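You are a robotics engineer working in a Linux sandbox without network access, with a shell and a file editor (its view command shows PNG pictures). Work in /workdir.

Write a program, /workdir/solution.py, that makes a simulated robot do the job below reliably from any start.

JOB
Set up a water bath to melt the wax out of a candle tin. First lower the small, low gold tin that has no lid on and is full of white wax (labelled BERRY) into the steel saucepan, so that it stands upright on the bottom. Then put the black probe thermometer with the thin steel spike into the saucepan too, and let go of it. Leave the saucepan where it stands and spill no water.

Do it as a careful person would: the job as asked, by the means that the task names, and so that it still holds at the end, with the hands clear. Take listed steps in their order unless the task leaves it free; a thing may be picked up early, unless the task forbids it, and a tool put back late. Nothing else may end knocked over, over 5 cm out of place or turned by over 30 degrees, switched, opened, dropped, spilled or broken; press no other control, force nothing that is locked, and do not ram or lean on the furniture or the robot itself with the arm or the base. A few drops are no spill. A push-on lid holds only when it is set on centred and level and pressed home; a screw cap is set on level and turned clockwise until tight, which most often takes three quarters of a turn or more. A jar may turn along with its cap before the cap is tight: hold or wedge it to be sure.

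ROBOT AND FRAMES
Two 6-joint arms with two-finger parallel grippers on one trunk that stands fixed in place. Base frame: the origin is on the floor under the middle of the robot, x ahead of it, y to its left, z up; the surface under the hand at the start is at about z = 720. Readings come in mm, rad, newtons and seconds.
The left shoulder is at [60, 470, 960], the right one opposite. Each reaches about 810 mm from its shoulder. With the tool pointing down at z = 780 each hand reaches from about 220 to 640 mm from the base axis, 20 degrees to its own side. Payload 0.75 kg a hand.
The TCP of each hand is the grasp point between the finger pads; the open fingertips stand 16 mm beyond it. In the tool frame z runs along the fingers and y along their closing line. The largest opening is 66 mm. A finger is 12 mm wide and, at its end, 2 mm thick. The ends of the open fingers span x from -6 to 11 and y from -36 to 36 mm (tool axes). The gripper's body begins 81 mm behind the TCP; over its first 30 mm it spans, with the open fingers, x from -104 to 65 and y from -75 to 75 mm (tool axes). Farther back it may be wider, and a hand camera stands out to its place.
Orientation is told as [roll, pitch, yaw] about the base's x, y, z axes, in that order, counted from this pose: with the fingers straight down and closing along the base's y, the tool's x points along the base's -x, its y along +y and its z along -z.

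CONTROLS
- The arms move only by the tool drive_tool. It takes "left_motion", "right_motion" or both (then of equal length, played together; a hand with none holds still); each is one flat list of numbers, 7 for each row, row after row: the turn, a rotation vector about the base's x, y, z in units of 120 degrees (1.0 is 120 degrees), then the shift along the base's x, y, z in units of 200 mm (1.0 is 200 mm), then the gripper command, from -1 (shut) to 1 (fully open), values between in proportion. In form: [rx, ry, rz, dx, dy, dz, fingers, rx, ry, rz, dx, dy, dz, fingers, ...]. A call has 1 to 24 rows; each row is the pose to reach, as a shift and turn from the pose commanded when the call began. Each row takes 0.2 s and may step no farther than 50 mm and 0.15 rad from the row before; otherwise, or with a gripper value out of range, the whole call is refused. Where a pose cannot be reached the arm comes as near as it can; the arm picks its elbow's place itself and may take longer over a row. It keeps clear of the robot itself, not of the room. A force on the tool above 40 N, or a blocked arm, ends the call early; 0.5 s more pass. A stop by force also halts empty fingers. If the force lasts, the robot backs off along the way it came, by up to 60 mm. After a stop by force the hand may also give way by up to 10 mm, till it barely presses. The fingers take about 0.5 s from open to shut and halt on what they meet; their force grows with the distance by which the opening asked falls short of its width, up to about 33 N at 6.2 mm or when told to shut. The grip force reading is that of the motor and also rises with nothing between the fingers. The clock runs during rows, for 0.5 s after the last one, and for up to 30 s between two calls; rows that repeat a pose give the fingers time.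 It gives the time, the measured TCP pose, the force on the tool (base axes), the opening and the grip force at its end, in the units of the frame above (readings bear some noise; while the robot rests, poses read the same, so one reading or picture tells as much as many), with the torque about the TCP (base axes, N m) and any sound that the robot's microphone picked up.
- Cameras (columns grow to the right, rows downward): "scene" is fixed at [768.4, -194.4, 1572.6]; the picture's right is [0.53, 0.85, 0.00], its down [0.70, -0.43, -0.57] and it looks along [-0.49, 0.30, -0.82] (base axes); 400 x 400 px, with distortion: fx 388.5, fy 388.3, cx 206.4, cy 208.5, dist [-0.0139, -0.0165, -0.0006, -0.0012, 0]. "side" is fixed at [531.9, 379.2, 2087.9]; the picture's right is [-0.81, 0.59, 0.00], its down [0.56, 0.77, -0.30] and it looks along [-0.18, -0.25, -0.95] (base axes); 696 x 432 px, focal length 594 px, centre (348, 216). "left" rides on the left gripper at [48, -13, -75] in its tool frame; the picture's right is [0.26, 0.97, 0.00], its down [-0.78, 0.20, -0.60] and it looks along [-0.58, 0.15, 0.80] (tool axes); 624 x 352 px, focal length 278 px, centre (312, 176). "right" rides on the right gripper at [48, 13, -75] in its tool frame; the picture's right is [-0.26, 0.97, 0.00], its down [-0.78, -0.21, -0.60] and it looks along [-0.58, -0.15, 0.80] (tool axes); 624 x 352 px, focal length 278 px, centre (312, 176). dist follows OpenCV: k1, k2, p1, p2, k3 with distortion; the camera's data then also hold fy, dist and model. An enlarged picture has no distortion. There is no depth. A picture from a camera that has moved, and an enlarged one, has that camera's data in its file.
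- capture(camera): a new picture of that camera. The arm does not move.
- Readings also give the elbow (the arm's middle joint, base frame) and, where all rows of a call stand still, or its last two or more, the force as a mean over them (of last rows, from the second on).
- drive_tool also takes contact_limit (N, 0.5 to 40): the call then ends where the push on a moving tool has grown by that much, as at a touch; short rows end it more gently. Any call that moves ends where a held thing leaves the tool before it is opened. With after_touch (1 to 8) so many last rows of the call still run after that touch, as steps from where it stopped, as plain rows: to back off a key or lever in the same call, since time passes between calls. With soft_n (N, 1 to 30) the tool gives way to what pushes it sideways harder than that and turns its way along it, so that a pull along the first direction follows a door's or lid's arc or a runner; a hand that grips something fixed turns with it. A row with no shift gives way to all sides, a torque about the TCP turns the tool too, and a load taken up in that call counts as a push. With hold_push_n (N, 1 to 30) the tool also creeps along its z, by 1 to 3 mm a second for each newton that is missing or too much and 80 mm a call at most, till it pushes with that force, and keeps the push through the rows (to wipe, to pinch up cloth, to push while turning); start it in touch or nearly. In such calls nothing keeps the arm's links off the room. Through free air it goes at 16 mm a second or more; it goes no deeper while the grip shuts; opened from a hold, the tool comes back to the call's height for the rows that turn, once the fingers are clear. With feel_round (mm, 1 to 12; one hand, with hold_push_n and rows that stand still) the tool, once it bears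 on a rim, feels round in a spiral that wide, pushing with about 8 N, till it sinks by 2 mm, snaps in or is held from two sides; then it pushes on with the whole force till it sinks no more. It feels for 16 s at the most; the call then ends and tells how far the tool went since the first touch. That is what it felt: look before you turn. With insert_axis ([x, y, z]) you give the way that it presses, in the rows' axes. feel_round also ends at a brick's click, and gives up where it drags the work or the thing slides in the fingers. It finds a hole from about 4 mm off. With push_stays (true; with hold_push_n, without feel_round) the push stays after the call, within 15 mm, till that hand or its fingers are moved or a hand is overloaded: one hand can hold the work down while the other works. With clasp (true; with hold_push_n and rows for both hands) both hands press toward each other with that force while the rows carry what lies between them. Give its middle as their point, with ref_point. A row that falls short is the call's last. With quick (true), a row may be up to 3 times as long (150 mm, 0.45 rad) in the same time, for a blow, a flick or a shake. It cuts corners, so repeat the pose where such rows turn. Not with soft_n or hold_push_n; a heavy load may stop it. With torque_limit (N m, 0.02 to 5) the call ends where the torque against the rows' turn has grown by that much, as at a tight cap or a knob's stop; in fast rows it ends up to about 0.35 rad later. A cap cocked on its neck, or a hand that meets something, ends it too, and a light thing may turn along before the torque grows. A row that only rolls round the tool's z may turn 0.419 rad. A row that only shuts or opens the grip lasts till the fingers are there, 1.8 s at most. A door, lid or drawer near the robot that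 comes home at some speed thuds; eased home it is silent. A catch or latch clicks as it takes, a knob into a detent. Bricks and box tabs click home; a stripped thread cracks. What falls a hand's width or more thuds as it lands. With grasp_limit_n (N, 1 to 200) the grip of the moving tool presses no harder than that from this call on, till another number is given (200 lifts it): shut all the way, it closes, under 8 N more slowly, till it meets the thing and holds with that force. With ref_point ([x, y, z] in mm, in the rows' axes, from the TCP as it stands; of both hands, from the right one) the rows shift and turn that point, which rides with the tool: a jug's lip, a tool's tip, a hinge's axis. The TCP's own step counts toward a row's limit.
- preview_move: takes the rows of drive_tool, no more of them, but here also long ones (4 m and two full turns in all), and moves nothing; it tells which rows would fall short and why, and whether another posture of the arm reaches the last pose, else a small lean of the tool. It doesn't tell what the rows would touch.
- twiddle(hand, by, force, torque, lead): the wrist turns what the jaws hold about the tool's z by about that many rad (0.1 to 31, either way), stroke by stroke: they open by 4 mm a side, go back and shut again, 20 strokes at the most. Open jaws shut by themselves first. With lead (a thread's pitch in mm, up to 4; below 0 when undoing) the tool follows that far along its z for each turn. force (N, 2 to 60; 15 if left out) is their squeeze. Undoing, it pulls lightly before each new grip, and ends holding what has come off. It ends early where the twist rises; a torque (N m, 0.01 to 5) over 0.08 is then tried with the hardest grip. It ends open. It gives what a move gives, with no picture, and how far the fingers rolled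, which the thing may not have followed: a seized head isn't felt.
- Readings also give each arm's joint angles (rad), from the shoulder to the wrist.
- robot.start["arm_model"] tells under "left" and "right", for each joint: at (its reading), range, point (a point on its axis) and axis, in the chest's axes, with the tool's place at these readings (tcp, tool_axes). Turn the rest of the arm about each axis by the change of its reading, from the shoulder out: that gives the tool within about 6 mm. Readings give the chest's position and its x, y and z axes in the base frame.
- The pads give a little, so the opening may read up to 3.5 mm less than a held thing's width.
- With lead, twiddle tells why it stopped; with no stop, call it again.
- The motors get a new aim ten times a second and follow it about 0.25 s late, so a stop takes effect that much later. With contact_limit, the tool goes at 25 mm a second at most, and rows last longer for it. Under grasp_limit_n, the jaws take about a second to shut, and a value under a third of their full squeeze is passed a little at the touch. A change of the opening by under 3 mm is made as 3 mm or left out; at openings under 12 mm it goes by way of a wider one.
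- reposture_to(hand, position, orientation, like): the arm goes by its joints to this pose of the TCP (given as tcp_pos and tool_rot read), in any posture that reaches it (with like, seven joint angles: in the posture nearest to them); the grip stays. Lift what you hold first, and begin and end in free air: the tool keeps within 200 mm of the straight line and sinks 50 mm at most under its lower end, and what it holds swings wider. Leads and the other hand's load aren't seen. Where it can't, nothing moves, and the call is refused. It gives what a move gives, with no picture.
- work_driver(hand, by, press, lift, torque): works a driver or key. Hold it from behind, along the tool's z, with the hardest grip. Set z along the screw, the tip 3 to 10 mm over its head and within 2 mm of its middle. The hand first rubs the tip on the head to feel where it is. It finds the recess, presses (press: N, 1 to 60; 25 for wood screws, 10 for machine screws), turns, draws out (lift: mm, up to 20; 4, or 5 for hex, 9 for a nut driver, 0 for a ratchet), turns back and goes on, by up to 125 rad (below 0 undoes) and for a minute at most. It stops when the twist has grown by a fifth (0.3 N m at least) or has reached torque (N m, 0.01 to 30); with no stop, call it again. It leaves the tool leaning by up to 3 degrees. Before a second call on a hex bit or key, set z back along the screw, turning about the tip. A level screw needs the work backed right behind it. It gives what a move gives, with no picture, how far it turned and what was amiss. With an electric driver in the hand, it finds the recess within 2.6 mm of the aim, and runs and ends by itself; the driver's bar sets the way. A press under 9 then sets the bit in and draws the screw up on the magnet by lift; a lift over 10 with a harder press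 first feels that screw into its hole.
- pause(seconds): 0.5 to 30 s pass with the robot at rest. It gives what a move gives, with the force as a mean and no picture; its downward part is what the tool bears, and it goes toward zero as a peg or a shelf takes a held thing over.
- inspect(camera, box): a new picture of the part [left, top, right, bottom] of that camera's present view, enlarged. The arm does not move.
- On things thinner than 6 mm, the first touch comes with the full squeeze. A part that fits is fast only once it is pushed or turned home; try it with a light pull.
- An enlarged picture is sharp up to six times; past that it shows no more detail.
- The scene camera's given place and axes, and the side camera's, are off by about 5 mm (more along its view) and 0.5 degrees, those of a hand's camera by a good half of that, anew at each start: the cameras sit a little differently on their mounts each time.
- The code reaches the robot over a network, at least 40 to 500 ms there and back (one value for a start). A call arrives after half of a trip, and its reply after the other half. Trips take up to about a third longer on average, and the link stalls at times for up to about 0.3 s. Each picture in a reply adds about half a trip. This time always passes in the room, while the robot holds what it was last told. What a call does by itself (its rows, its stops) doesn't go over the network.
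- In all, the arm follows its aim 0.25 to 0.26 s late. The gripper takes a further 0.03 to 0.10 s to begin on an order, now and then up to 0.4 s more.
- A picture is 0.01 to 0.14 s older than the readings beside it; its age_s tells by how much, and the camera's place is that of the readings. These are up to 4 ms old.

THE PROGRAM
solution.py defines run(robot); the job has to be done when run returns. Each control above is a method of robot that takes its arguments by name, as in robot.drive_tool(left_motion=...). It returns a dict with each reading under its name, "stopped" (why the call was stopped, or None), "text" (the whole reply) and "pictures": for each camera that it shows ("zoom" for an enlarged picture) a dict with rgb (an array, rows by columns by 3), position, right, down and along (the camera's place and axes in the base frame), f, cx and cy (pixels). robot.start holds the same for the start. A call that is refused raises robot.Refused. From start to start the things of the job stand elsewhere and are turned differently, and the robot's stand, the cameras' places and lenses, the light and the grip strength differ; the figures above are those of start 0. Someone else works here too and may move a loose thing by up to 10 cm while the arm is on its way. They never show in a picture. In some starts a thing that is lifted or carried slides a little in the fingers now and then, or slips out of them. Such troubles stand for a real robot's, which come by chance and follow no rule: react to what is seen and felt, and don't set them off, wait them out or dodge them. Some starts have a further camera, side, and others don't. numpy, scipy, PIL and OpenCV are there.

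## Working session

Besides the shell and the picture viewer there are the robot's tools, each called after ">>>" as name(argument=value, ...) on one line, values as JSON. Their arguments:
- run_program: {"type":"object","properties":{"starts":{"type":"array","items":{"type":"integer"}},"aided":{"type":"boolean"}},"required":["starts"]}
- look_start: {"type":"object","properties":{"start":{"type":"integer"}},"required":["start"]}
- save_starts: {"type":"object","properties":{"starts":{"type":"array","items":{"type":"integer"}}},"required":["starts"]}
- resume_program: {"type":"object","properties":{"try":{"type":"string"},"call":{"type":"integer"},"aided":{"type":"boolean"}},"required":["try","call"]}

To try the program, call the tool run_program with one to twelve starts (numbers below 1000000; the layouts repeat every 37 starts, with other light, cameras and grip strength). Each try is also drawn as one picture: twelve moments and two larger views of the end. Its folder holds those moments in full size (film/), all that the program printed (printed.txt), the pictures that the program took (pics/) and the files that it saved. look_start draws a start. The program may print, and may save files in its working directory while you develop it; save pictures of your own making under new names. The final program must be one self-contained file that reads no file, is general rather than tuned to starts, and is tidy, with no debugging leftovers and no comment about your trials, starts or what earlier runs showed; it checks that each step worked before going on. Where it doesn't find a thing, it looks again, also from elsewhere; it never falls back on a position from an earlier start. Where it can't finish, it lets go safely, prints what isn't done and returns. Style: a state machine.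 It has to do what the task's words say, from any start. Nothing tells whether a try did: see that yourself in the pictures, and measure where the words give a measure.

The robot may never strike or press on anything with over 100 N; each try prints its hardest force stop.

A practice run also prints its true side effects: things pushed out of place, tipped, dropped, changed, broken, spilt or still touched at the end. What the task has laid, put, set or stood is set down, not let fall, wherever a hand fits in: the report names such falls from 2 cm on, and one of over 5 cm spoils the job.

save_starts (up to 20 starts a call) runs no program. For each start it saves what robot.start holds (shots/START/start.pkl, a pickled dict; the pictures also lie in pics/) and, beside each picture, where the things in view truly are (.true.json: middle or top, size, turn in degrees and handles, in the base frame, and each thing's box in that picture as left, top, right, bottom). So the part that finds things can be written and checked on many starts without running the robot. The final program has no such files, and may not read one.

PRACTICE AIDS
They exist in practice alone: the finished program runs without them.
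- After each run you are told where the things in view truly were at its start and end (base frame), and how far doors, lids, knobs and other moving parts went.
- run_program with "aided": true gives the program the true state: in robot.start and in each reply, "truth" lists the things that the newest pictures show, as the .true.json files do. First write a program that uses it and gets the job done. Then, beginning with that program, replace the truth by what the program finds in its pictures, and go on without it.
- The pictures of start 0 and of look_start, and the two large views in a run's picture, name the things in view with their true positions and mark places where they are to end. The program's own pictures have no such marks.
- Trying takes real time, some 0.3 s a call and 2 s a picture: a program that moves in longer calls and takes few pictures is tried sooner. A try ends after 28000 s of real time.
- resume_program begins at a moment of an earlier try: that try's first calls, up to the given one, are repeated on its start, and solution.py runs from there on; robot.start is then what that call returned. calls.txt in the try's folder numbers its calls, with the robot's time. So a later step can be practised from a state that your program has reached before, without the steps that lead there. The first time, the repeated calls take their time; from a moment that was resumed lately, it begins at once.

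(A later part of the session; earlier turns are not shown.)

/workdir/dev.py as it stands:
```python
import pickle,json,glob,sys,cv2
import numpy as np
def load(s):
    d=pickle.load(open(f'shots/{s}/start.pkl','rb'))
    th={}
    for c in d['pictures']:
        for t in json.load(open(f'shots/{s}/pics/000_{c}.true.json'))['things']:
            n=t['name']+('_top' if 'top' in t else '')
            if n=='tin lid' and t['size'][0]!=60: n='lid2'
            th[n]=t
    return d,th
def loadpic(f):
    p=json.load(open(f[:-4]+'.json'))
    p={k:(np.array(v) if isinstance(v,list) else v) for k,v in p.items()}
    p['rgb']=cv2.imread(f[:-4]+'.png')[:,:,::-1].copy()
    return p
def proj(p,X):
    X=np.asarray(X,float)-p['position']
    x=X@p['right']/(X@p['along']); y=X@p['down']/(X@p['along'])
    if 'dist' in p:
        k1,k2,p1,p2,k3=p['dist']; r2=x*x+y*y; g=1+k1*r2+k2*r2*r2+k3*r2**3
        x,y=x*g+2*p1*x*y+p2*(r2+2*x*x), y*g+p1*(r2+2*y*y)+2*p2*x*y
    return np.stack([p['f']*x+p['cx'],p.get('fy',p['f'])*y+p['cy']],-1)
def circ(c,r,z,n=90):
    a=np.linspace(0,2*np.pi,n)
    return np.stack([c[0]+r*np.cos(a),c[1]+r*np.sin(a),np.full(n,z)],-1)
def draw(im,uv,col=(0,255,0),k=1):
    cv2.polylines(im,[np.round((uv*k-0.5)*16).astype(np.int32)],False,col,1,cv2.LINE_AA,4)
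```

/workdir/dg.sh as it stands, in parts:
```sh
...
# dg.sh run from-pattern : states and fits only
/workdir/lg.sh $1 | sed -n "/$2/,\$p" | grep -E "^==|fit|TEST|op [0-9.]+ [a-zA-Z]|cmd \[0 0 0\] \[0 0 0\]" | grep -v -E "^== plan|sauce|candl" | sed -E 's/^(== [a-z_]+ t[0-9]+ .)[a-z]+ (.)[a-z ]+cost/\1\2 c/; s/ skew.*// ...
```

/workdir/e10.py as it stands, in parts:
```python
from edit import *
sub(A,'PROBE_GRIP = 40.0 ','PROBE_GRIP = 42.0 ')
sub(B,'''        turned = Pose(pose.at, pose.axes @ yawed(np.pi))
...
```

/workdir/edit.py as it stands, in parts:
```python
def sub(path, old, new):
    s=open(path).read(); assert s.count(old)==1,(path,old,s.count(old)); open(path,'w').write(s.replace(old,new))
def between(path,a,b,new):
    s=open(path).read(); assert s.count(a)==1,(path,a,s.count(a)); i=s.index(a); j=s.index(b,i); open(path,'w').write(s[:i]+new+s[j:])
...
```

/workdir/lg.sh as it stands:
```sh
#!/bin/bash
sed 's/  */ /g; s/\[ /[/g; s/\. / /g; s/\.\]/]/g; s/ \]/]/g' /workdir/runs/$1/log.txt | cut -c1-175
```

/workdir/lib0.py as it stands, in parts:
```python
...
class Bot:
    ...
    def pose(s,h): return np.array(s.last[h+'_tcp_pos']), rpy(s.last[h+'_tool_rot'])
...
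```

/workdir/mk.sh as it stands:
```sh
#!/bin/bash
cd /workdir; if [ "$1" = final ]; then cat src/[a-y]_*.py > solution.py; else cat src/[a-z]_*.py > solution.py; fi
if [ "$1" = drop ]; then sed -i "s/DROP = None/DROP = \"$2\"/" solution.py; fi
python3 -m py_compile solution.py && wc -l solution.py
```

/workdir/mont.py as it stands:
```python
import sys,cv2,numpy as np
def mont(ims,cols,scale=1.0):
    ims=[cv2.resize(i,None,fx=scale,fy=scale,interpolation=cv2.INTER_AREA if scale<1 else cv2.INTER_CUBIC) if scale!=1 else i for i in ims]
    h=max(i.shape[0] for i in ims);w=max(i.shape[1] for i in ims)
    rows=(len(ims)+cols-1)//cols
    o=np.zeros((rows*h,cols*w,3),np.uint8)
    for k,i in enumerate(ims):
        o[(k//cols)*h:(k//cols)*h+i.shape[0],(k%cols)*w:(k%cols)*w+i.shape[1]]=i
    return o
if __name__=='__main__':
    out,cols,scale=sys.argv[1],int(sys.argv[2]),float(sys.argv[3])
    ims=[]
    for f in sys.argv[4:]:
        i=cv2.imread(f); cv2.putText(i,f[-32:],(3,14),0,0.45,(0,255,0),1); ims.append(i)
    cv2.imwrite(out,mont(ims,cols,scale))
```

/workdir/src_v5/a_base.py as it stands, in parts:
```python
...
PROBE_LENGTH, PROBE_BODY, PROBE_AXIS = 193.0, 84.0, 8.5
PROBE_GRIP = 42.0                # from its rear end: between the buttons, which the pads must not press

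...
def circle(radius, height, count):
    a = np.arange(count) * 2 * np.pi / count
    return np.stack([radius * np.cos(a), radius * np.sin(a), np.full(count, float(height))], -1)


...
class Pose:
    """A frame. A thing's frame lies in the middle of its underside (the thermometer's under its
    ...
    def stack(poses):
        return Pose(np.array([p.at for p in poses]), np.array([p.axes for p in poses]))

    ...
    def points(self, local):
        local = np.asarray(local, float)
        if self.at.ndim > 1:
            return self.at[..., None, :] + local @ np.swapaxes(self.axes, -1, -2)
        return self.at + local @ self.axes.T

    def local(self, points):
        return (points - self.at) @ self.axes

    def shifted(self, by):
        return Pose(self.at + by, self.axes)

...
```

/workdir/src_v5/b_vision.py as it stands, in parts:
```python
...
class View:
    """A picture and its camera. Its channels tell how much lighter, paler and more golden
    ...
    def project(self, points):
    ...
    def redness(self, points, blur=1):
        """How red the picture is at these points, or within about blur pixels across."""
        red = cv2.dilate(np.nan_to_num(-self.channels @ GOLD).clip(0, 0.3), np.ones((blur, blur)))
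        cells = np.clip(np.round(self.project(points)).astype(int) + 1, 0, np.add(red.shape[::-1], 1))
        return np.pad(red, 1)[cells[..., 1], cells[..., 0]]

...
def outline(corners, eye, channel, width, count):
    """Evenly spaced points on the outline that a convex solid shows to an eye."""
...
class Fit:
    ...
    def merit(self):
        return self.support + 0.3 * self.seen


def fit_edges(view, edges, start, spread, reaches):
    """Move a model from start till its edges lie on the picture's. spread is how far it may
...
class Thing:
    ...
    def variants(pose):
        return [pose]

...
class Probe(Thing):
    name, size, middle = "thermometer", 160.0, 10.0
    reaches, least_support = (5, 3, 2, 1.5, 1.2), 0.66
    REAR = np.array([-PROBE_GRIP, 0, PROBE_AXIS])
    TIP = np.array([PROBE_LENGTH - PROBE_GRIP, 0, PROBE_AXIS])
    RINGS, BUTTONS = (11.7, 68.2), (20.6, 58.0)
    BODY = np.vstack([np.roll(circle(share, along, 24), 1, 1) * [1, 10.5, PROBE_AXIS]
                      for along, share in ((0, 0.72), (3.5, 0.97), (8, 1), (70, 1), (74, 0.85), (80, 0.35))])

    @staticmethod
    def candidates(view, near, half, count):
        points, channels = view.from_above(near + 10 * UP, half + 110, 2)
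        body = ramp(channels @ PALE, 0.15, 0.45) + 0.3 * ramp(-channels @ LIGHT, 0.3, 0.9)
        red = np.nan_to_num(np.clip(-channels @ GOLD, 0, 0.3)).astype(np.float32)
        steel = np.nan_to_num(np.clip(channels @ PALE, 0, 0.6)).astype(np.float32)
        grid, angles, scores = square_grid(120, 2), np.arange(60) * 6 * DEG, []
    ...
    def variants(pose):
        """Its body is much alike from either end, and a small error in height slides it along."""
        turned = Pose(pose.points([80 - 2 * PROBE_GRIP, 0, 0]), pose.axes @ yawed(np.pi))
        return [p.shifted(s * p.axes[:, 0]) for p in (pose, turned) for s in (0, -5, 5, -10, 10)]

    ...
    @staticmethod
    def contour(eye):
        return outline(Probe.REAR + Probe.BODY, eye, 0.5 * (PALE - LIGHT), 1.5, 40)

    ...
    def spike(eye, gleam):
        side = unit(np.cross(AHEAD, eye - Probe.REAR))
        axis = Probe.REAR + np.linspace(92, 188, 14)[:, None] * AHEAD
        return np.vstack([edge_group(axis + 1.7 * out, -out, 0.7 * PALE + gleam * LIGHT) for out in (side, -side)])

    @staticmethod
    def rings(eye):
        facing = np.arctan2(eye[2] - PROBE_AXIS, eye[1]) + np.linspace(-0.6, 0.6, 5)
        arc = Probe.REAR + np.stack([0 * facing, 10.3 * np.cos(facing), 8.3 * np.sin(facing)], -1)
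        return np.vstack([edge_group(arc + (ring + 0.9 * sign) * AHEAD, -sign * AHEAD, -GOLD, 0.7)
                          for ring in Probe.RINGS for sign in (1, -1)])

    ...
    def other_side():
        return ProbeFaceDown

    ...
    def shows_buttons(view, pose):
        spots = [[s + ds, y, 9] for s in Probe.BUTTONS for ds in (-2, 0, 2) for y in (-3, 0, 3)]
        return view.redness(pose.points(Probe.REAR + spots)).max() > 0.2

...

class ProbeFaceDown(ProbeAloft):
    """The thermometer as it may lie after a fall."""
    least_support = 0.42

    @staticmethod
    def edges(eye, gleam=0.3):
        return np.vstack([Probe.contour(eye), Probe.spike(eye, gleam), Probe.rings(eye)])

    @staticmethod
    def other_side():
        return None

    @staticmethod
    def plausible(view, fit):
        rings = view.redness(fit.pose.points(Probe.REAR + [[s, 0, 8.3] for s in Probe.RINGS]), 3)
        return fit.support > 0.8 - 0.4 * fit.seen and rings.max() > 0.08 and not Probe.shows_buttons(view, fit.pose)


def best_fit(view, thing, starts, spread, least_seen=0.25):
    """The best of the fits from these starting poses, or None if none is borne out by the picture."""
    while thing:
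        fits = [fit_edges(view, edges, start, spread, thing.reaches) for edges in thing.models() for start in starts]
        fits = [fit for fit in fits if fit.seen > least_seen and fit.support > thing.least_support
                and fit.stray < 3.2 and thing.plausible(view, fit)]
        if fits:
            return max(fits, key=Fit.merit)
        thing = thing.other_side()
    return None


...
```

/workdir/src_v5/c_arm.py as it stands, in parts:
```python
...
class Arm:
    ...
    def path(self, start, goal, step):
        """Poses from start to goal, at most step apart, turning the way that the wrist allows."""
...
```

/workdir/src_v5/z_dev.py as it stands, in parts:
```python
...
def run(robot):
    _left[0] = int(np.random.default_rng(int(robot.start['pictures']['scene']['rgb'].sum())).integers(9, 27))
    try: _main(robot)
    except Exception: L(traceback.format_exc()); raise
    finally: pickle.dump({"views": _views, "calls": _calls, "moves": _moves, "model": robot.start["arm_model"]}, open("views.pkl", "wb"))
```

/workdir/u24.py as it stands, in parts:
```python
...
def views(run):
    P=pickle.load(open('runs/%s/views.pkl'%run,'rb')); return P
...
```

```bash
cd /workdir && grep -n capture runs/020_start28/calls.txt | awk '{printf "%s:%s ", $1, $2}' | sed 's/[0-9]*:\([0-9]*:\)/\1/g' | cut -c1-700; echo; ls runs/020_start28/pics | grep png | grep -v zoom | grep -v ^000 | head -50 | tr '\n' ' '; echo; sed -n 130,150p runs/020_start28/calls.txt | tr '\n' ';'; echo; cat devlib.py | head -40; cat u24.py; cat edit.py
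```

```text
1:0.1 5:2.8 9:9.9 12:12.5 14:13.8 17:15.9 21:18.7 25:22.4 27:25.7 32:32.9 34:33.2 37:38.0 40:43.2 43:45.6 48:49.2 51:51.1 54:53.1 58:56.9 62:60.9 64:63.6 78:77.5 82:86.5 84:89.6 86:91.0 91:94.6 95:98.4 99:104.1 102:106.5 109:113.3 114:124.0 117:126.8 120:129.2 126:133.5 130:138.2 132:140.7 136:146.2 139:150.3 142:156.2 144:160.2 146:162.6 149:169.2 152:173.3 155:177.4 157:180.0 164:190.3 166:193.9 168:196.6 170:199.3 177:209.5 179:213.1 181:216.2 188:226.7 190:230.4 197:240.3 199:243.7 201:246.4 203:249.0 210:264.1 212:267.4 215:270.6 217:273.3 224:288.7 226:291.9 228:295.2 235:305.4 237:308.7 239:311.6 246:321.8 248:324.9 251:328.7 253:331.3 260:341.7 262:345.0 269:354.6 271:357.6 274:361.2

001_scene.png 005_side.png 010_right.png 014_right.png 016_right.png 019_right.png 024_right.png 028_right.png 031_right.png 037_scene.png 039_side.png 043_left.png 047_left.png 050_left.png 056_left.png 059_left.png 062_left.png 067_left.png 072_left.png 074_left.png 091_left.png 096_right.png 099_right.png 101_right.png 107_right.png 111_right.png 116_right.png 120_right.png 128_right.png 134_left.png 138_left.png 141_left.png 148_left.png 152_left.png 155_left.png 159_left.png 163_left.png 166_left.png 169_scene.png 171_side.png 175_left.png 178_left.png 181_left.png 184_left.png 192_left.png 194_left.png 196_left.png 198_left.png 206_left.png 208_left.png 
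130 138.2 s capture;131 140.6 s drive_tool;132 140.7 s capture;133 143.1 s drive_tool;134 145.3 s drive_tool;135 146.1 s drive_tool;136 146.2 s capture;137 149.4 s drive_tool;138 150.2 s drive_tool;139 150.3 s capture;140 155.3 s drive_tool;141 156.1 s drive_tool;142 156.2 s capture;143 160.1 s drive_tool;144 160.2 s capture;145 161.7 s inspect;146 162.6 s capture;147 168.0 s drive_tool;148 169.1 s drive_tool;149 169.2 s capture;150 172.4 s drive_tool;
import pickle,glob,cv2,numpy as np,time
from dev import load,loadpic
from mont import mont
np.set_printoptions(precision=1,suppress=True,linewidth=170)
src=''.join(open(f).read() for f in sorted(glob.glob('/workdir/src/[a-y]_*.py')))
exec(compile(src,'src','exec'))
def overlay(pic,view,thing,pose,col=(0,255,0),im=None):
    im=np.ascontiguousarray(pic['rgb'][:,:,::-1]).copy() if im is None else im
    m=thing.edges(pose.local(view.camera.at))
    for u in view.project(pose.points(m[:,:3])):
        if np.all(np.abs(u)<5000): cv2.circle(im,tuple(np.round(u*16).astype(int)),12,col,-1,cv2.LINE_AA,4)
    return im
def truepose(th,thing):
    if thing is Pan: t=th['saucepan_top']; return Pose(np.array([*t['top'][:2],720.]),yawed(t['yaw']*DEG))
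    if thing is Tin: t=th['candle tin']; return Pose(np.array([*t['centre'][:2],720.]),np.eye(3))
    t=th['probe thermometer']; R=yawed(t['yaw']*DEG); return Pose(np.array([*t['centre'][:2],720.])-R[:,0]*(96.5-PROBE_GRIP),R)
def tdict(L):
    th={}
    for t in L:
        n=t['name']+('_top' if 'top' in t else '')
        th[n]=t
    return th
from devlib import *
import sys
def views(run):
    P=pickle.load(open('runs/%s/views.pkl'%run,'rb')); return P
def getview(P,n):
    pic,at,ax,hid=P['views'][n-1]; return View(pic,Pose(at,ax),hid),pic
if __name__=='__main__':
    P=views('013_start86'); ims=[]
    for n,name,starts,spread,g,ok in P['calls']:
        if n in (34,44) and len(starts)==1:
            v,pic=getview(P,n); s=Pose(*starts[0])
            for T in (Probe,ProbeFaceDown):
                for e in T.models():
                    for st in Probe.variants(s)[:5]:
                        f=fit_edges(v,e,st,spread,T.reaches); print(n,T.__name__,'%.2f %.2f'%(f.support,f.seen),f.pose.at,f.pose.axes[:2,2]/DEG,T.plausible(v,f))
                    break
            f=fit_edges(v,Probe.edges,s,spread,Probe.reaches)
            ims+= [overlay(pic,v,Probe,s)[:280,170:450],overlay(pic,v,Probe,f.pose)[:280,170:450]]
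    cv2.imwrite('v/m1.png',mont(ims[:2],2,2))
def sub(path, old, new):
    s=open(path).read(); assert s.count(old)==1,(path,old,s.count(old)); open(path,'w').write(s.replace(old,new))
def between(path,a,b,new):
    s=open(path).read(); assert s.count(a)==1,(path,a,s.count(a)); i=s.index(a); j=s.index(b,i); open(path,'w').write(s[:i]+new+s[j:])
A,B,C,D,E,Z=['/workdir/src/'+n+'.py' for n in 'a_base b_vision c_arm d_plan e_job z_dev'.split()]
```

```bash
cd /workdir && python3 - <<'E'
import pickle,glob
from edit import *
P=pickle.load(open('runs/021_start28/views.pkl','rb'))
m=P['model']; pts={k:{'point':[list(map(float,p)) for p in m[k]['point'][:2]]} for k in ('left','right')}
print(pts)
sub(Z,"    _left[0] = int(np.random","""    if not {"scene", "left", "right"} <= set(robot.start.get("pictures", {})) or "arm_model" not in robot.start:
        st = robot.start; st.setdefault("arm_model", %r); pics = dict(st.get("pictures", {}))
        for cam in ("scene", "side", "left", "right"):
            try: r = robot.capture(camera=cam); pics.update(r["pictures"]); st.update(r)
            except robot.Refused: pass
        st["pictures"] = pics; print("resumed", sorted(pics))
    _left[0] = int(np.random""" % pts)
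E
./mk.sh
```

```text
{'left': {'point': [[60.0, 470.0, -48.0], [60.0, 470.0, 0.0]]}, 'right': {'point': [[60.0, -470.0, -48.1], [60.0, -470.0, 0.0]]}}
1576 solution.py
```

>>> resume_program(try="020_start28", call=142)

```text
start 28: the program ran to its end; ended at 1378 s after 748 calls; force stops 0; side effects: none; picture: runs/022_start28/film.png
truly, at the start (base frame, mm): candle tin middle [324.0, -179.0, 738.0], turned 1.0 degrees; saucepan top [308.0, 141.0, 726.0], turned 60.0 degrees; probe thermometer middle [431.0, -333.0, 728.0], turned -75.0 degrees; saucepan middle [344.0, 203.0, 763.0], turned 60.0 degrees; crumpled tissue middle [555.0, 24.0, 729.0], its own corners [[528.0, 60.0, 726.0], [534.0, -3.0, 720.0], [582.0, -6.0, 720.0], [576.0, 49.0, 721.0]], 61% lying open; tin lid middle [350.0, -300.0, 726.0], turned -90.0 degrees; lighter middle [644.0, 68.0, 726.0], turned -60.0 degrees
truly, at the end (base frame, mm): candle tin middle [303.0, 134.0, 744.0], turned 41.0 degrees; saucepan top [304.0, 151.0, 726.0], turned 57.0 degrees; probe thermometer middle [288.0, 171.0, 777.0], turned -2.0 degrees; saucepan middle [343.0, 211.0, 763.0], turned 57.0 degrees; tin lid middle [350.0, -300.0, 726.0], turned -90.0 degrees; spoon middle [540.0, -485.0, 729.0], turned 6.0 degrees; fresh tissue middle [529.0, -600.0, 721.0], its own corners [[480.0, -545.0, 721.0], [470.0, -644.0, 720.0], [573.0, -655.0, 720.0], [582.0, -556.0, 720.0]], 100% lying open
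truly, parts that move: notebook cover turns from 0 (shut) to 178 (open) degrees: -0 at the start, -0 to -0 on the way, -0 at the end; scale light button slides from 0 (shut) to 1 (open) mm: -0 at the start, -0 to -0 on the way, -0 at the end; scale tare button slides from 0 (shut) to 1 (open) mm: -0 at the start, -0 to -0 on the way, -0 at the end; scale power button slides from 0 (shut) to 1 (open) mm: -0 at the start, -0 to -0 on the way, -0 at the end; thermometer power button slides from 0 (shut) to 1 (open) mm: -0 at the start, -0 to -0 on the way, -0 at the end; thermometer hold button slides from 0 (shut) to 1 (open) mm: -0 at the start, -0 to -0 on the way, -0 at the end; lighter button slides from 0 (shut) to 4 (open) mm: -0 at the start, -0 to -0 on the way, -0 at the end
resumed ['left', 'right', 'scene', 'side']
The candle tin has fallen into the saucepan before it could be set down.
Done: the tin stands in the saucepan and the thermometer leans in it.
t1378 surveys 2 approaches 76 grasps 1 recover search
```

```bash
cd /workdir && ./lg.sh 022_start28 | grep -E "^==|fit" | grep -v "^== plan" | sed -E 's/^(== [a-z_]+ t[0-9]+ .)[a-z]+ (.)[a-z ]+cost/\1\2 c/; s/ place.*skew/ skew/' | cut -c1-130 | sed -n 1,75p
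```

```text
== survey t156
 fit o004 sauce ok sup 0.58 seen 1.00 [300.8 130.2 720] d [0.8 1.2 0] n [0 0] yaw 0
 fit o005 candl ok sup 0.88 seen 1.00 [294.3 107.4 720] d [-1.2 -2.1 0] n [0 0] yaw 0
 fit o006 therm ok sup 0.76 seen 1.00 [319.1 -62.9 720] d [1.1 3.1 0] n [0 0] yaw -28
== check_pan t156
 fit o008 sauce ok sup 0.90 seen 0.75 [303.2 143.9 720.9] d [2.4 13.7 0.9] n [1.9 0.2] yaw 60
 fit o008 candl ok sup 0.94 seen 1.00 [308.5 128.8 729.1] d [0.1 0.7 1.8] n [0.1 0.7] yaw -0
== approach t160 lt c 6.4 src [319.1 -62.9 720] hold [-0.9 -0.9 21.6] [4.9 -21 0.9] skew [1.6 -1 0]
 fit o009 therm NO sup 0.02 seen 1.00 [323.2 -60 721.4] d [4.1 2.9 1.4] n [0 0] yaw -29
 fit o009 therm NO sup 0.04 seen 0.73 [317.5 -56.7 722.8] d [-1.6 6.2 2.8] n [0 0] yaw 155
 fit o009 therm ok sup 0.64 seen 1.00 [330.1 -42.7 729.2] d [-11.1 -1.8 9.2] n [0 0] yaw -27
 fit o010 therm ok sup 0.56 seen 1.00 [332.6 -43.7 724.3] d [2.5 -1 -5] n [-0.1 0.1] yaw -27
 fit o010 therm ok sup 0.65 seen 1.00 [353.5 -45.9 698.2] d [23.4 -3.2 -31] n [-4.2 2.2] yaw -29
 fit o010 therm ok sup 0.56 seen 1.00 [333.6 -39.4 725.9] d [1.5 1.3 -3.4] n [1.3 -0.8] yaw -29
 fit o011 therm NO sup 0.59 seen 1.00 [342.2 -40.5 705.7] d [-3.3 1 11.1] n [0.1 -0.1] yaw -29
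 fit o011 therm ok sup 0.64 seen 0.72 [350.2 -44.4 704.6] d [4.7 -2.9 10] n [-1.7 1] yaw 149
 fit o011 therm ok sup 0.68 seen 1.00 [352 -46.5 707.3] d [-7.5 -1 12.6] n [-2.6 1.5] yaw -30
 fit o012 therm ok sup 0.62 seen 1.00 [349.5 -45.7 710.8] d [-0.6 -0.2 4.5] n [0 0] yaw -31
 fit o012 therm ok sup 0.62 seen 1.00 [349.5 -45.7 710.8] d [-0.6 -0.2 4.5] n [0 0] yaw -31
 fit o012 therm ok sup 0.62 seen 1.00 [349.5 -45.7 710.8] d [-2.6 -0.2 4.5] n [0 0] yaw -31
== approach t179 lt c 8.6 src [349.5 -45.7 710.8] hold [0.4 0.9 21.2] [-5 -14 -0.6] skew [-2.7 5.3 0]
 fit o013 therm NO sup 0.50 seen 1.00 [354.3 -56.3 685.4] d [4.8 -10.6 -25.4] n [0 0] yaw -27
 fit o013 therm ok sup 0.65 seen 1.00 [344.3 -51.3 684.1] d [-5.3 -5.6 -26.7] n [0 0] yaw -27
 fit o013 therm ok sup 0.59 seen 1.00 [333.4 -43.4 700.2] d [5.8 -7.7 -10.6] n [0 0] yaw -27
 fit o014 therm ok sup 0.68 seen 1.00 [341 -45.7 702] d [-3.2 5.6 17.9] n [0.7 -0.4] yaw -28
 fit o014 therm ok sup 0.72 seen 1.00 [340.9 -45.6 702.3] d [-3.4 5.7 18.2] n [0.7 -0.4] yaw -28
 fit o014 therm ok sup 0.72 seen 1.00 [362.7 -54.5 685.2] d [10.5 -7.2 1.1] n [-0.8 0.5] yaw -29
 fit o015 therm ok sup 0.66 seen 0.98 [341.1 -47.2 706.1] d [-0.7 -1.1 3.9] n [-0.2 0.1] yaw -28
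 fit o015 therm ok sup 0.66 seen 0.98 [341.1 -47.2 706.1] d [-0.7 -1.1 3.9] n [-0.2 0.1] yaw -28
 fit o015 therm ok sup 0.65 seen 1.00 [348.6 -51.3 704.7] d [4.8 -5.2 2.6] n [1 -0.6] yaw -28
 fit o016 therm ok sup 0.59 seen 1.00 [341.3 -46.8 712.1] d [0.4 0.4 6] n [0 0] yaw -29
 fit o016 therm ok sup 0.59 seen 1.00 [341.3 -46.8 712.1] d [0.4 0.4 6] n [0 0] yaw -29
 fit o016 therm ok sup 0.59 seen 1.00 [341.3 -46.8 712.1] d [-5.6 0.4 6.1] n [0 0] yaw -29
== approach t203 rt c 10.1 src [341.3 -46.8 712.1] hold [4.2 -0.9 19.4] [5 7 -0.3] skew [0 0 0]
 fit o017 therm ok sup 0.67 seen 1.00 [344.1 -49 683.9] d [2.8 -2.2 -28.2] n [0 0] yaw -23
 fit o017 therm ok sup 0.67 seen 1.00 [344.1 -49 684] d [2.8 -2.2 -28.1] n [0 0] yaw -23
 fit o017 therm ok sup 0.69 seen 1.00 [344.1 -49 684] d [6.8 -4.2 -28.1] n [0 0] yaw -23
 fit o018 therm ok sup 0.67 seen 0.75 [336.1 -49.3 699.1] d [-8 -0.3 15.2] n [-1.7 0.7] yaw -23
 fit o018 therm ok sup 0.70 seen 0.75 [335.9 -49.2 699.3] d [-8.1 -0.2 15.4] n [-2.1 0.9] yaw -23
 fit o018 therm ok sup 0.71 seen 0.75 [336.3 -49.4 698.5] d [-15.8 5.6 14.6] n [-2.1 0.9] yaw -23
 fit o019 therm ok sup 0.66 seen 0.92 [337.6 -49.4 703.7] d [3.4 -0.9 4] n [-0.1 0] yaw -23
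 fit o019 therm ok sup 0.66 seen 0.92 [337.7 -49.4 703.7] d [3.5 -0.9 3.9] n [-0.1 0.1] yaw -23
 fit o019 therm ok sup 0.66 seen 0.93 [337.7 -49.4 703.7] d [-6.5 1.1 3.9] n [0.2 -0.1] yaw -23
 fit o020 therm ok sup 0.69 seen 0.92 [337.5 -48.9 707] d [-0 0.5 3.3] n [0 0] yaw -23
 fit o020 therm ok sup 0.69 seen 0.92 [337.5 -48.9 707] d [-0 0.5 3.3] n [0 0] yaw -23
 fit o020 therm ok sup 0.70 seen 0.93 [337.9 -49.1 706.5] d [-5.7 0.3 2.7] n [0 0] yaw -23
== approach t227 lt c 7.9 src [337.5 -48.9 707] hold [-0.8 -1.8 23.8] [9.9 -20.9 1.8] skew [-2.4 4.9 0]
 fit o021 therm ok sup 0.59 seen 1.00 [345.9 -34.5 699.5] d [8.4 14.4 -7.5] n [0 0] yaw -31
 fit o021 therm ok sup 0.60 seen 1.00 [338.6 -33.9 706.1] d [1 15 -0.9] n [0 0] yaw -31
 fit o021 therm ok sup 0.63 seen 1.00 [340.6 -33.2 703.7] d [7.1 -0.3 -3.3] n [0 0] yaw -32
 fit o022 therm NO sup 0.62 seen 0.98 [347.5 -39.7 693.5] d [1.6 -5.3 -6] n [-0.3 0.2] yaw -30
 fit o022 therm ok sup 0.69 seen 1.00 [353.9 -43.6 694.5] d [8 -9.1 -5] n [-1.4 0.8] yaw -30
 fit o022 therm ok sup 0.70 seen 1.00 [353.9 -43.6 694.4] d [4 -1.1 -5.1] n [-1.4 0.8] yaw -30
 fit o023 therm NO sup 0.50 seen 0.99 [342.3 -38 709.6] d [-9.5 4.4 16.2] n [-0.8 0.5] yaw -33
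 fit o023 therm ok sup 0.66 seen 1.00 [355.6 -44.3 705.6] d [3.8 -1.9 12.1] n [0.4 -0.3] yaw -32
 fit o023 therm ok sup 0.66 seen 0.70 [348.7 -40.8 708] d [-15.1 -2.4 14.5] n [2.3 -1.5] yaw 149
 fit o024 therm ok sup 0.60 seen 0.95 [348 -43 712.6] d [-7.9 1.4 6.9] n [0 0] yaw -32
 fit o024 therm ok sup 0.60 seen 0.95 [348 -43 712.6] d [-7.9 1.4 6.9] n [0 0] yaw -32
 fit o024 therm ok sup 0.60 seen 0.97 [348.5 -43.1 712.3] d [-5.4 -4.7 6.5] n [0 0] yaw -32
== approach t246 lt c 9.1 src [348 -43 712.6] hold [0.4 0 19.2] [0 -14 0] skew [-3 5.8 0]
 fit o025 therm NO sup 0.36 seen 1.00 [352.3 -51 695.1] d [4.3 -8 -17.5] n [0 0] yaw -28
 fit o025 therm ok sup 0.65 seen 1.00 [346.7 -48.7 683.1] d [-1.3 -5.7 -29.5] n [0 0] yaw -27
 fit o025 therm ok sup 0.64 seen 1.00 [346.1 -48.4 683.6] d [16.2 -11.4 -29.1] n [0 0] yaw -27
 fit o026 therm ok sup 0.68 seen 1.00 [345.3 -43.6 699] d [-1.3 5.2 15.8] n [-0.3 0.2] yaw -30
 fit o026 therm ok sup 0.68 seen 1.00 [345.3 -43.6 699] d [-1.3 5.2 15.8] n [-0.3 0.2] yaw -30
 fit o026 therm ok sup 0.66 seen 1.00 [345.2 -43.5 699.1] d [-5.4 -0.8 16] n [-0.3 0.2] yaw -30
 fit o027 therm ok sup 0.64 seen 1.00 [342.1 -46.5 708.2] d [-2.8 -3.2 9.3] n [1.1 -0.6] yaw -28
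 fit o027 therm ok sup 0.64 seen 1.00 [342.1 -46.5 708.2] d [-2.8 -3.2 9.3] n [1.1 -0.6] yaw -28
 fit o027 therm ok sup 0.60 seen 1.00 [349.1 -50.2 705.5] d [2.2 -4.8 6.7] n [0.9 -0.5] yaw -28
 fit o028 therm ok sup 0.59 seen 1.00 [344 -45 710.3] d [1.2 2 2] n [0 0] yaw -30
 fit o028 therm ok sup 0.59 seen 1.00 [344 -45 710.3] d [1.2 2 2] n [0 0] yaw -30
 fit o028 therm ok sup 0.59 seen 1.00 [344 -45 710.3] d [-0.8 -0 2] n [0 0] yaw -30
== approach t266 lt c 9.6 src [344 -45 710.3] hold [1.7 1.8 22.7] [-10 -7 -0.6] skew [-2.5 5.1 0]
 fit o029 therm NO sup 0.41 seen 1.00 [338.6 -45.2 721.7] d [-5.4 -0.2 11.4] n [0 0] yaw -28
 fit o029 therm ok sup 0.60 seen 1.00 [326.2 -40.8 711.3] d [-17.9 4.2 1] n [0 0] yaw -28
```

```bash
cd /workdir && cat > e18.py <<'E'
from edit import *
sub(B,'''    BODY = np.vstack([np.roll(circle(share, along, 24), 1, 1) * [1, 10.5, PROBE_AXIS]
''','''    FLAT, ON_SIDE = np.array([[1, 10.5, PROBE_AXIS], [1, PROBE_AXIS, 10.5]])     # what BODY is scaled by
    BODY = np.vstack([np.roll(circle(share, along, 24), 1, 1)
''')
sub(B,'''    def contour(eye):
        return outline(Probe.REAR + Probe.BODY, eye,''','''    def contour(eye, girth=FLAT):
        return outline(Probe.REAR + Probe.BODY * girth, eye,''')
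sub(B,'''    def rings(eye):
''','''    def rings(eye, girth=FLAT):
''')
sub(B,'''np.stack([0 * facing, 10.3 * np.cos(facing), 8.3 * np.sin(facing)], -1)''','''np.stack([0 * facing, np.cos(facing), np.sin(facing)], -1) * (girth - 0.2)''')
between(B,'class ProbeFaceDown','def best_fit','''class ProbeRolled(ProbeAloft):
    """The thermometer as it may lie after a fall: face down, or on its side."""
    least_support = 0.42

    @staticmethod
    def edges(eye, gleam=0.3, girth=Probe.FLAT):
        return np.vstack([Probe.contour(eye, girth), Probe.spike(eye, gleam), Probe.rings(eye, girth)])

    @classmethod
    def models(cls):
        return [partial(edges, girth=girth) for edges in super().models() for girth in (cls.FLAT, cls.ON_SIDE)]

    @staticmethod
    def other_side():
        return None

    @staticmethod
    def plausible(view, fit):
        tops = [[s, 0, z] for s in Probe.RINGS for z in (8.3, 10.3)]
        ringed = view.redness(fit.pose.points(Probe.REAR + tops), 3).max() > 0.08
        return fit.support > 0.8 - 0.4 * fit.seen and ringed and not Probe.shows_buttons(view, fit.pose)


''')
sub(B,'return ProbeFaceDown','return ProbeRolled')
E
python3 e18.py && cat > u31.py <<'E'
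from devlib import *
import sys
def getview(P,n):
    pic,at,ax,hid=P['views'][n-1]; return View(pic,Pose(at,ax),hid),pic
run=sys.argv[1]; lo,hi=int(sys.argv[2]),int(sys.argv[3])
P=pickle.load(open('runs/%s/views.pkl'%run,'rb')); done=set(); ims=[]
for n,name,starts,spread,g,ok in P['calls']:
    if not(lo<=n<=hi) or n in done or not name.startswith('Probe') or not ok: continue
    done.add(n); v,pic=getview(P,n); s=Pose(*g)
    # bring start to the table along the line of sight
    if abs(s.axes[2,0])<0.25 and s.at[2]<735:
        d=s.points([0,0,8.5])-v.camera.at; t=(729-v.camera.at[2])/d[2]; s=s.shifted(d*(t-1))
    out=[]; best=None
    for nm,T,models in (('up',Probe,[Probe.edges]),('down',ProbeRolled,[partial(ProbeRolled.edges,gleam=k) for k in (.3,-.3)]),('side',ProbeRolled,[partial(ProbeRolled.edges,gleam=k,girth=Probe.ON_SIDE) for k in (.3,-.3)])):
        fs=[(fit_edges(v,e,st,spread,T.reaches),e) for e in models for st in Probe.variants(s)[:3]]
        f,e=max(fs,key=lambda x:x[0].merit()); out.append('%s %.2f/%.2f z%.0f %s%s'%(nm,f.support,f.seen,f.pose.at[2],'ok' if T.plausible(v,f) else '--','B' if Probe.shows_buttons(v,f.pose) else ' '))
        if nm=='side':
            im=np.ascontiguousarray(pic['rgb'][:,:,::-1]).copy(); m=e(f.pose.local(v.camera.at))
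            for u in v.project(f.pose.points(m[:,:3])): cv2.circle(im,tuple(np.round(u*16).astype(int)),10,(0,255,0),-1,cv2.LINE_AA,4)
            ims.append(im[:260,200:440])
    print(n,'h%.0f'%(v.camera.at[2]-720),' | '.join(out))
cv2.imwrite('v/m1.png',mont(ims[:8],4,1.6))
E
python3 u31.py 022_start28 9 44
```

```text
9 h172 up 0.46/1.00 z711 ok  | down 0.65/1.00 z725 ok  | side 0.76/1.00 z725 ok 
10 h140 up 0.44/1.00 z704 ok  | down 0.65/1.00 z701 ok  | side 0.83/1.00 z713 ok 
11 h81 up 0.42/0.79 z709 ok  | down 0.65/0.70 z708 ok  | side 0.62/0.68 z717 ok 
12 h73 up 0.45/1.00 z711 ok  | down 0.63/1.00 z711 ok  | side 0.54/0.94 z720 --B
13 h172 up 0.48/1.00 z687 ok  | down 0.62/1.00 z699 ok  | side 0.73/1.00 z706 ok 
14 h110 up 0.43/1.00 z708 ok  | down 0.60/1.00 z708 ok  | side 0.77/0.99 z711 ok 
15 h99 up 0.42/0.98 z711 ok  | down 0.60/0.98 z711 ok  | side 0.82/0.95 z713 ok 
16 h85 up 0.43/1.00 z713 ok  | down 0.57/1.00 z713 ok  | side 0.69/1.00 z715 ok 
17 h200 up 0.47/1.00 z689 ok  | down 0.70/1.00 z684 ok  | side 0.87/0.99 z721 ok 
18 h117 up 0.53/0.74 z700 ok  | down 0.71/0.75 z700 ok  | side 0.90/0.70 z723 ok 
19 h103 up 0.47/0.94 z704 ok  | down 0.65/0.92 z704 ok  | side 0.89/0.75 z724 ok 
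20 h92 up 0.52/0.95 z707 ok  | down 0.69/0.92 z707 ok  | side 0.89/0.70 z725 ok 
21 h157 up 0.45/1.00 z704 ok  | down 0.63/1.00 z704 ok  | side 0.60/1.00 z703 ok 
22 h111 up 0.43/1.00 z699 ok  | down 0.62/1.00 z700 ok  | side 0.79/0.98 z712 ok 
23 h74 up 0.44/1.00 z709 ok  | down 0.62/1.00 z710 ok  | side 0.60/1.00 z718 ok 
24 h73 up 0.44/0.97 z713 ok  | down 0.61/0.94 z713 ok  | side 0.54/0.93 z716 ok 
25 h173 up 0.47/1.00 z684 ok  | down 0.65/1.00 z688 ok  | side 0.76/1.00 z701 ok 
26 h108 up 0.36/1.00 z707 ok  | down 0.57/1.00 z708 ok  | side 0.78/1.00 z715 ok 
27 h92 up 0.41/0.99 z711 ok  | down 0.57/1.00 z711 ok  | side 0.78/0.97 z715 ok 
28 h82 up 0.45/1.00 z710 ok  | down 0.59/1.00 z710 ok  | side 0.61/0.95 z720 ok 
29 h189 up 0.43/1.00 z705 ok  | down 0.60/1.00 z705 ok  | side 0.71/0.99 z709 ok 
30 h148 up 0.41/1.00 z708 ok  | down 0.58/1.00 z708 ok  | side 0.80/1.00 z708 ok 
31 h104 up 0.42/1.00 z714 ok  | down 0.57/1.00 z714 ok  | side 0.76/1.00 z715 ok 
32 h95 up 0.45/0.97 z720 ok  | down 0.63/0.95 z720 ok  | side 0.75/0.95 z719 ok 
33 h174 up 0.43/1.00 z707 ok  | down 0.60/1.00 z707 ok  | side 0.79/1.00 z707 ok 
34 h119 up 0.44/0.97 z713 ok  | down 0.76/0.95 z697 ok  | side 0.81/0.95 z713 ok 
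35 h87 up 0.41/1.00 z709 ok  | down 0.55/1.00 z709 ok  | side 0.69/1.00 z717 ok 
36 h82 up 0.42/1.00 z711 ok  | down 0.59/1.00 z711 ok  | side 0.56/0.95 z718 ok 
37 h170 up 0.41/1.00 z696 ok  | down 0.56/1.00 z696 ok  | side 0.76/1.00 z702 ok 
38 h108 up 0.41/0.98 z711 ok  | down 0.56/0.95 z712 ok  | side 0.79/0.95 z716 ok 
39 h91 up 0.43/1.00 z711 ok  | down 0.66/1.00 z709 ok  | side 0.77/0.95 z716 ok 
40 h82 up 0.41/1.00 z712 ok  | down 0.55/1.00 z712 ok  | side 0.56/0.99 z714 ok 
41 h187 up 0.42/1.00 z702 ok  | down 0.59/1.00 z702 ok  | side 0.71/1.00 z703 ok 
42 h147 up 0.42/1.00 z706 ok  | down 0.58/1.00 z706 ok  | side 0.80/1.00 z706 ok 
43 h143 up 0.49/1.00 z702 ok  | down 0.68/1.00 z702 ok  | side 0.69/1.00 z702 ok 
44 h124 up 0.45/0.93 z705 ok  | down 0.61/0.94 z698 ok  | side 0.71/0.94 z707 ok 
```

View /workdir/v/m1.png

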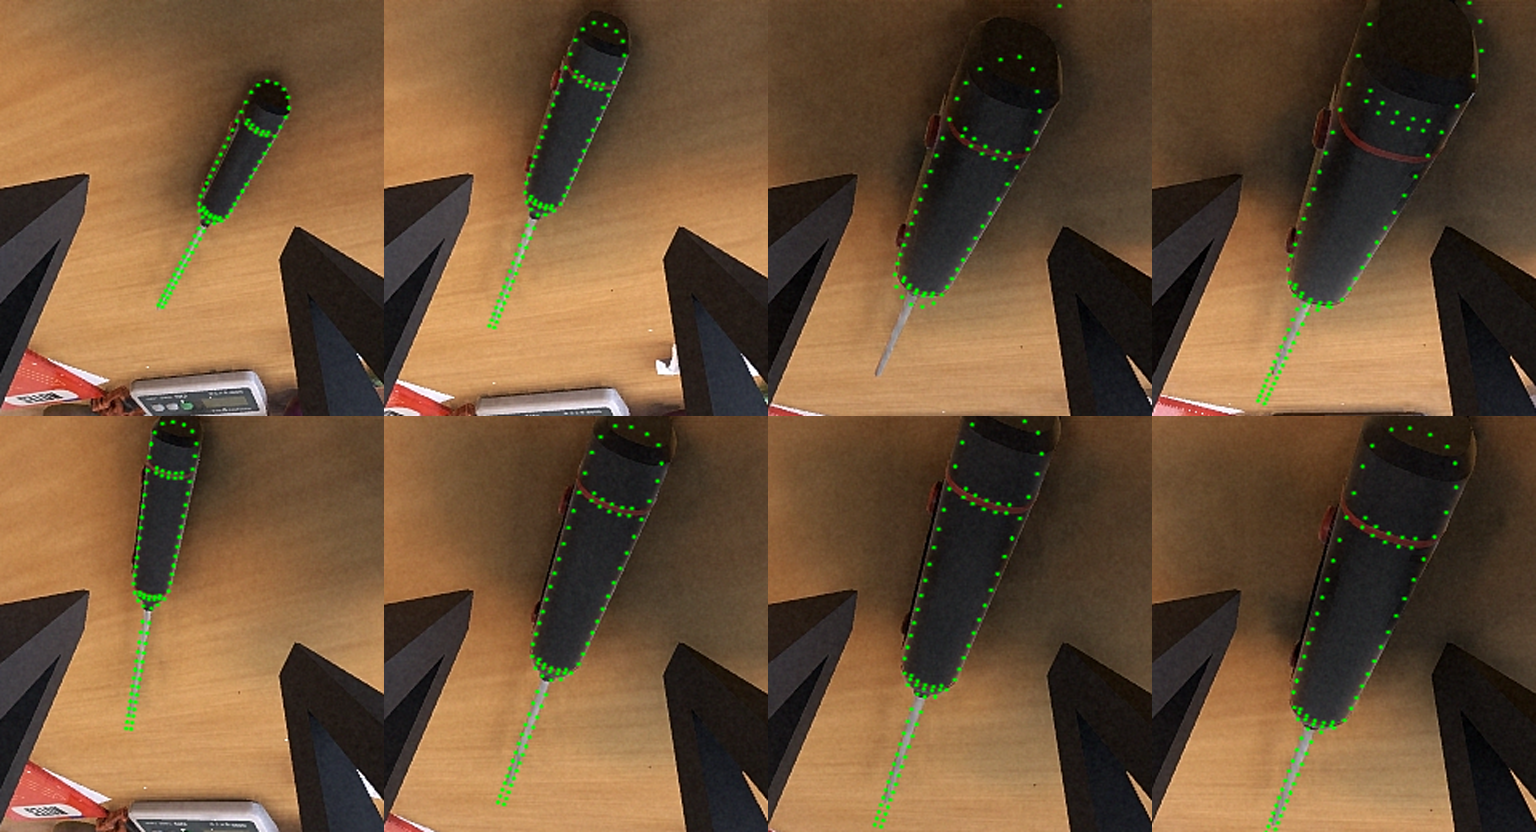

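```bash
cd /workdir && python3 - <<'E'
import glob,re,collections,numpy as np
best=collections.defaultdict(list)
for f in glob.glob('runs/01[5-9]_*/log.txt')+glob.glob('runs/021_*/log.txt'):
    st=None; per={}
    for l in open(f):
        if l.startswith('=='): st=l.split()[1]
        m=re.match(r'\s+fit (o\d+) (\w+) ok sup ([\d.]+) seen ([\d.]+)',l)
        if m and float(m[4])>0.5 and (st=='approach' or (m[2]=='sauce' and st in('view_pan','check_pan','bring'))):
            k=(m[1],m[2]); per[k]=max(per.get(k,0),float(m[3]))
    for k,v in per.items(): best[k[1]].append(v)
for k,v in best.items(): v=np.array(v); print(k,len(v),np.percentile(v,[0,1,3,10,50]).round(2),(v<0.7).mean().round(3))
E
python3 - <<'E'
import sys; sys.path.insert(0,'/workdir')
from edit import *
sub(A,"PROBE_GRIP = 42.0 ","PROBE_GRIP = 40.0 ")
E
grep -n "42\b\|PROBE_GRIP" src/[a-e]*.py | cut -c1-150; ./mk.sh
```

```text
sauce 177 [0.58 0.64 0.65 0.72 0.85] 0.073
candl 687 [0.67 0.76 0.8  0.84 0.9 ] 0.003
therm 510 [0.67 0.7  0.73 0.77 0.84] 0.01
src/a_base.py:29:PROBE_GRIP = 40.0                # from its rear end: between the buttons, which the pads must not press
src/b_vision.py:297:    REAR = np.array([-PROBE_GRIP, 0, PROBE_AXIS])
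src/b_vision.py:298:    TIP = np.array([PROBE_LENGTH - PROBE_GRIP, 0, PROBE_AXIS])
src/b_vision.py:312:            s = grid @ [np.cos(angle), np.sin(angle)] + PROBE_GRIP
src/b_vision.py:324:        turned = Pose(pose.points([80 - 2 * PROBE_GRIP, 0, 0]), pose.axes @ yawed(np.pi))
src/b_vision.py:409:    least_support = 0.42
src/d_plan.py:26:    return np.array([(s - PROBE_GRIP, y, 0) for s in (0, 40, 80) for y in (-10, 10)]
src/d_plan.py:27:                    + [(s - PROBE_GRIP, 0, 0) for s in (110, 140, 170, PROBE_LENGTH)], float)
1582 solution.py
```

>>> resume_program(try="020_start28", call=142)

```text
start 28: the program ran to its end; ended at 208 s after 50 calls; force stops 0; side effects: none; picture: runs/023_start28/film.png
truly, at the start (base frame, mm): candle tin middle [324.0, -179.0, 738.0], turned 1.0 degrees; saucepan top [308.0, 141.0, 726.0], turned 60.0 degrees; probe thermometer middle [431.0, -333.0, 728.0], turned -75.0 degrees; saucepan middle [344.0, 203.0, 763.0], turned 60.0 degrees; crumpled tissue middle [555.0, 24.0, 729.0], its own corners [[528.0, 60.0, 726.0], [534.0, -3.0, 720.0], [582.0, -6.0, 720.0], [576.0, 49.0, 721.0]], 61% lying open; tin lid middle [350.0, -300.0, 726.0], turned -90.0 degrees; lighter middle [644.0, 68.0, 726.0], turned -60.0 degrees
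truly, at the end (base frame, mm): candle tin middle [307.0, 125.0, 744.0], turned 43.0 degrees; saucepan top [308.0, 141.0, 726.0], turned 60.0 degrees; probe thermometer middle [300.0, 161.0, 775.0], turned 1.0 degrees; saucepan middle [344.0, 203.0, 763.0], turned 60.0 degrees; tin lid middle [350.0, -300.0, 726.0], turned -90.0 degrees; fresh tissue middle [529.0, -600.0, 721.0], its own corners [[480.0, -545.0, 721.0], [470.0, -644.0, 720.0], [573.0, -655.0, 720.0], [582.0, -556.0, 720.0]], 100% lying open; spoon middle [540.0, -485.0, 729.0], turned 6.0 degrees; notebook cover middle [588.0, -340.0, 726.0], turned to -0.0 degrees (shut 0.0, open 178.0)
truly, parts that move: notebook cover turns from 0 (shut) to 178 (open) degrees: -0 at the start, -0 to -0 on the way, -0 at the end; scale power button slides from 0 (shut) to 1 (open) mm: -0 at the start, -0 to -0 on the way, -0 at the end; scale tare button slides from 0 (shut) to 1 (open) mm: -0 at the start, -0 to -0 on the way, -0 at the end; scale light button slides from 0 (shut) to 1 (open) mm: -0 at the start, -0 to -0 on the way, -0 at the end; thermometer power button slides from 0 (shut) to 1 (open) mm: -0 at the start, -0 to -0 on the way, -0 at the end; thermometer hold button slides from 0 (shut) to 1 (open) mm: -0 at the start, -0 to -0 on the way, -0 at the end
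resumed ['left', 'right', 'scene', 'side']
The candle tin has fallen into the saucepan before it could be set down.
Done: the tin stands in the saucepan and the thermometer leans in it.
t208 surveys 1 approaches 1 grasps 1
```

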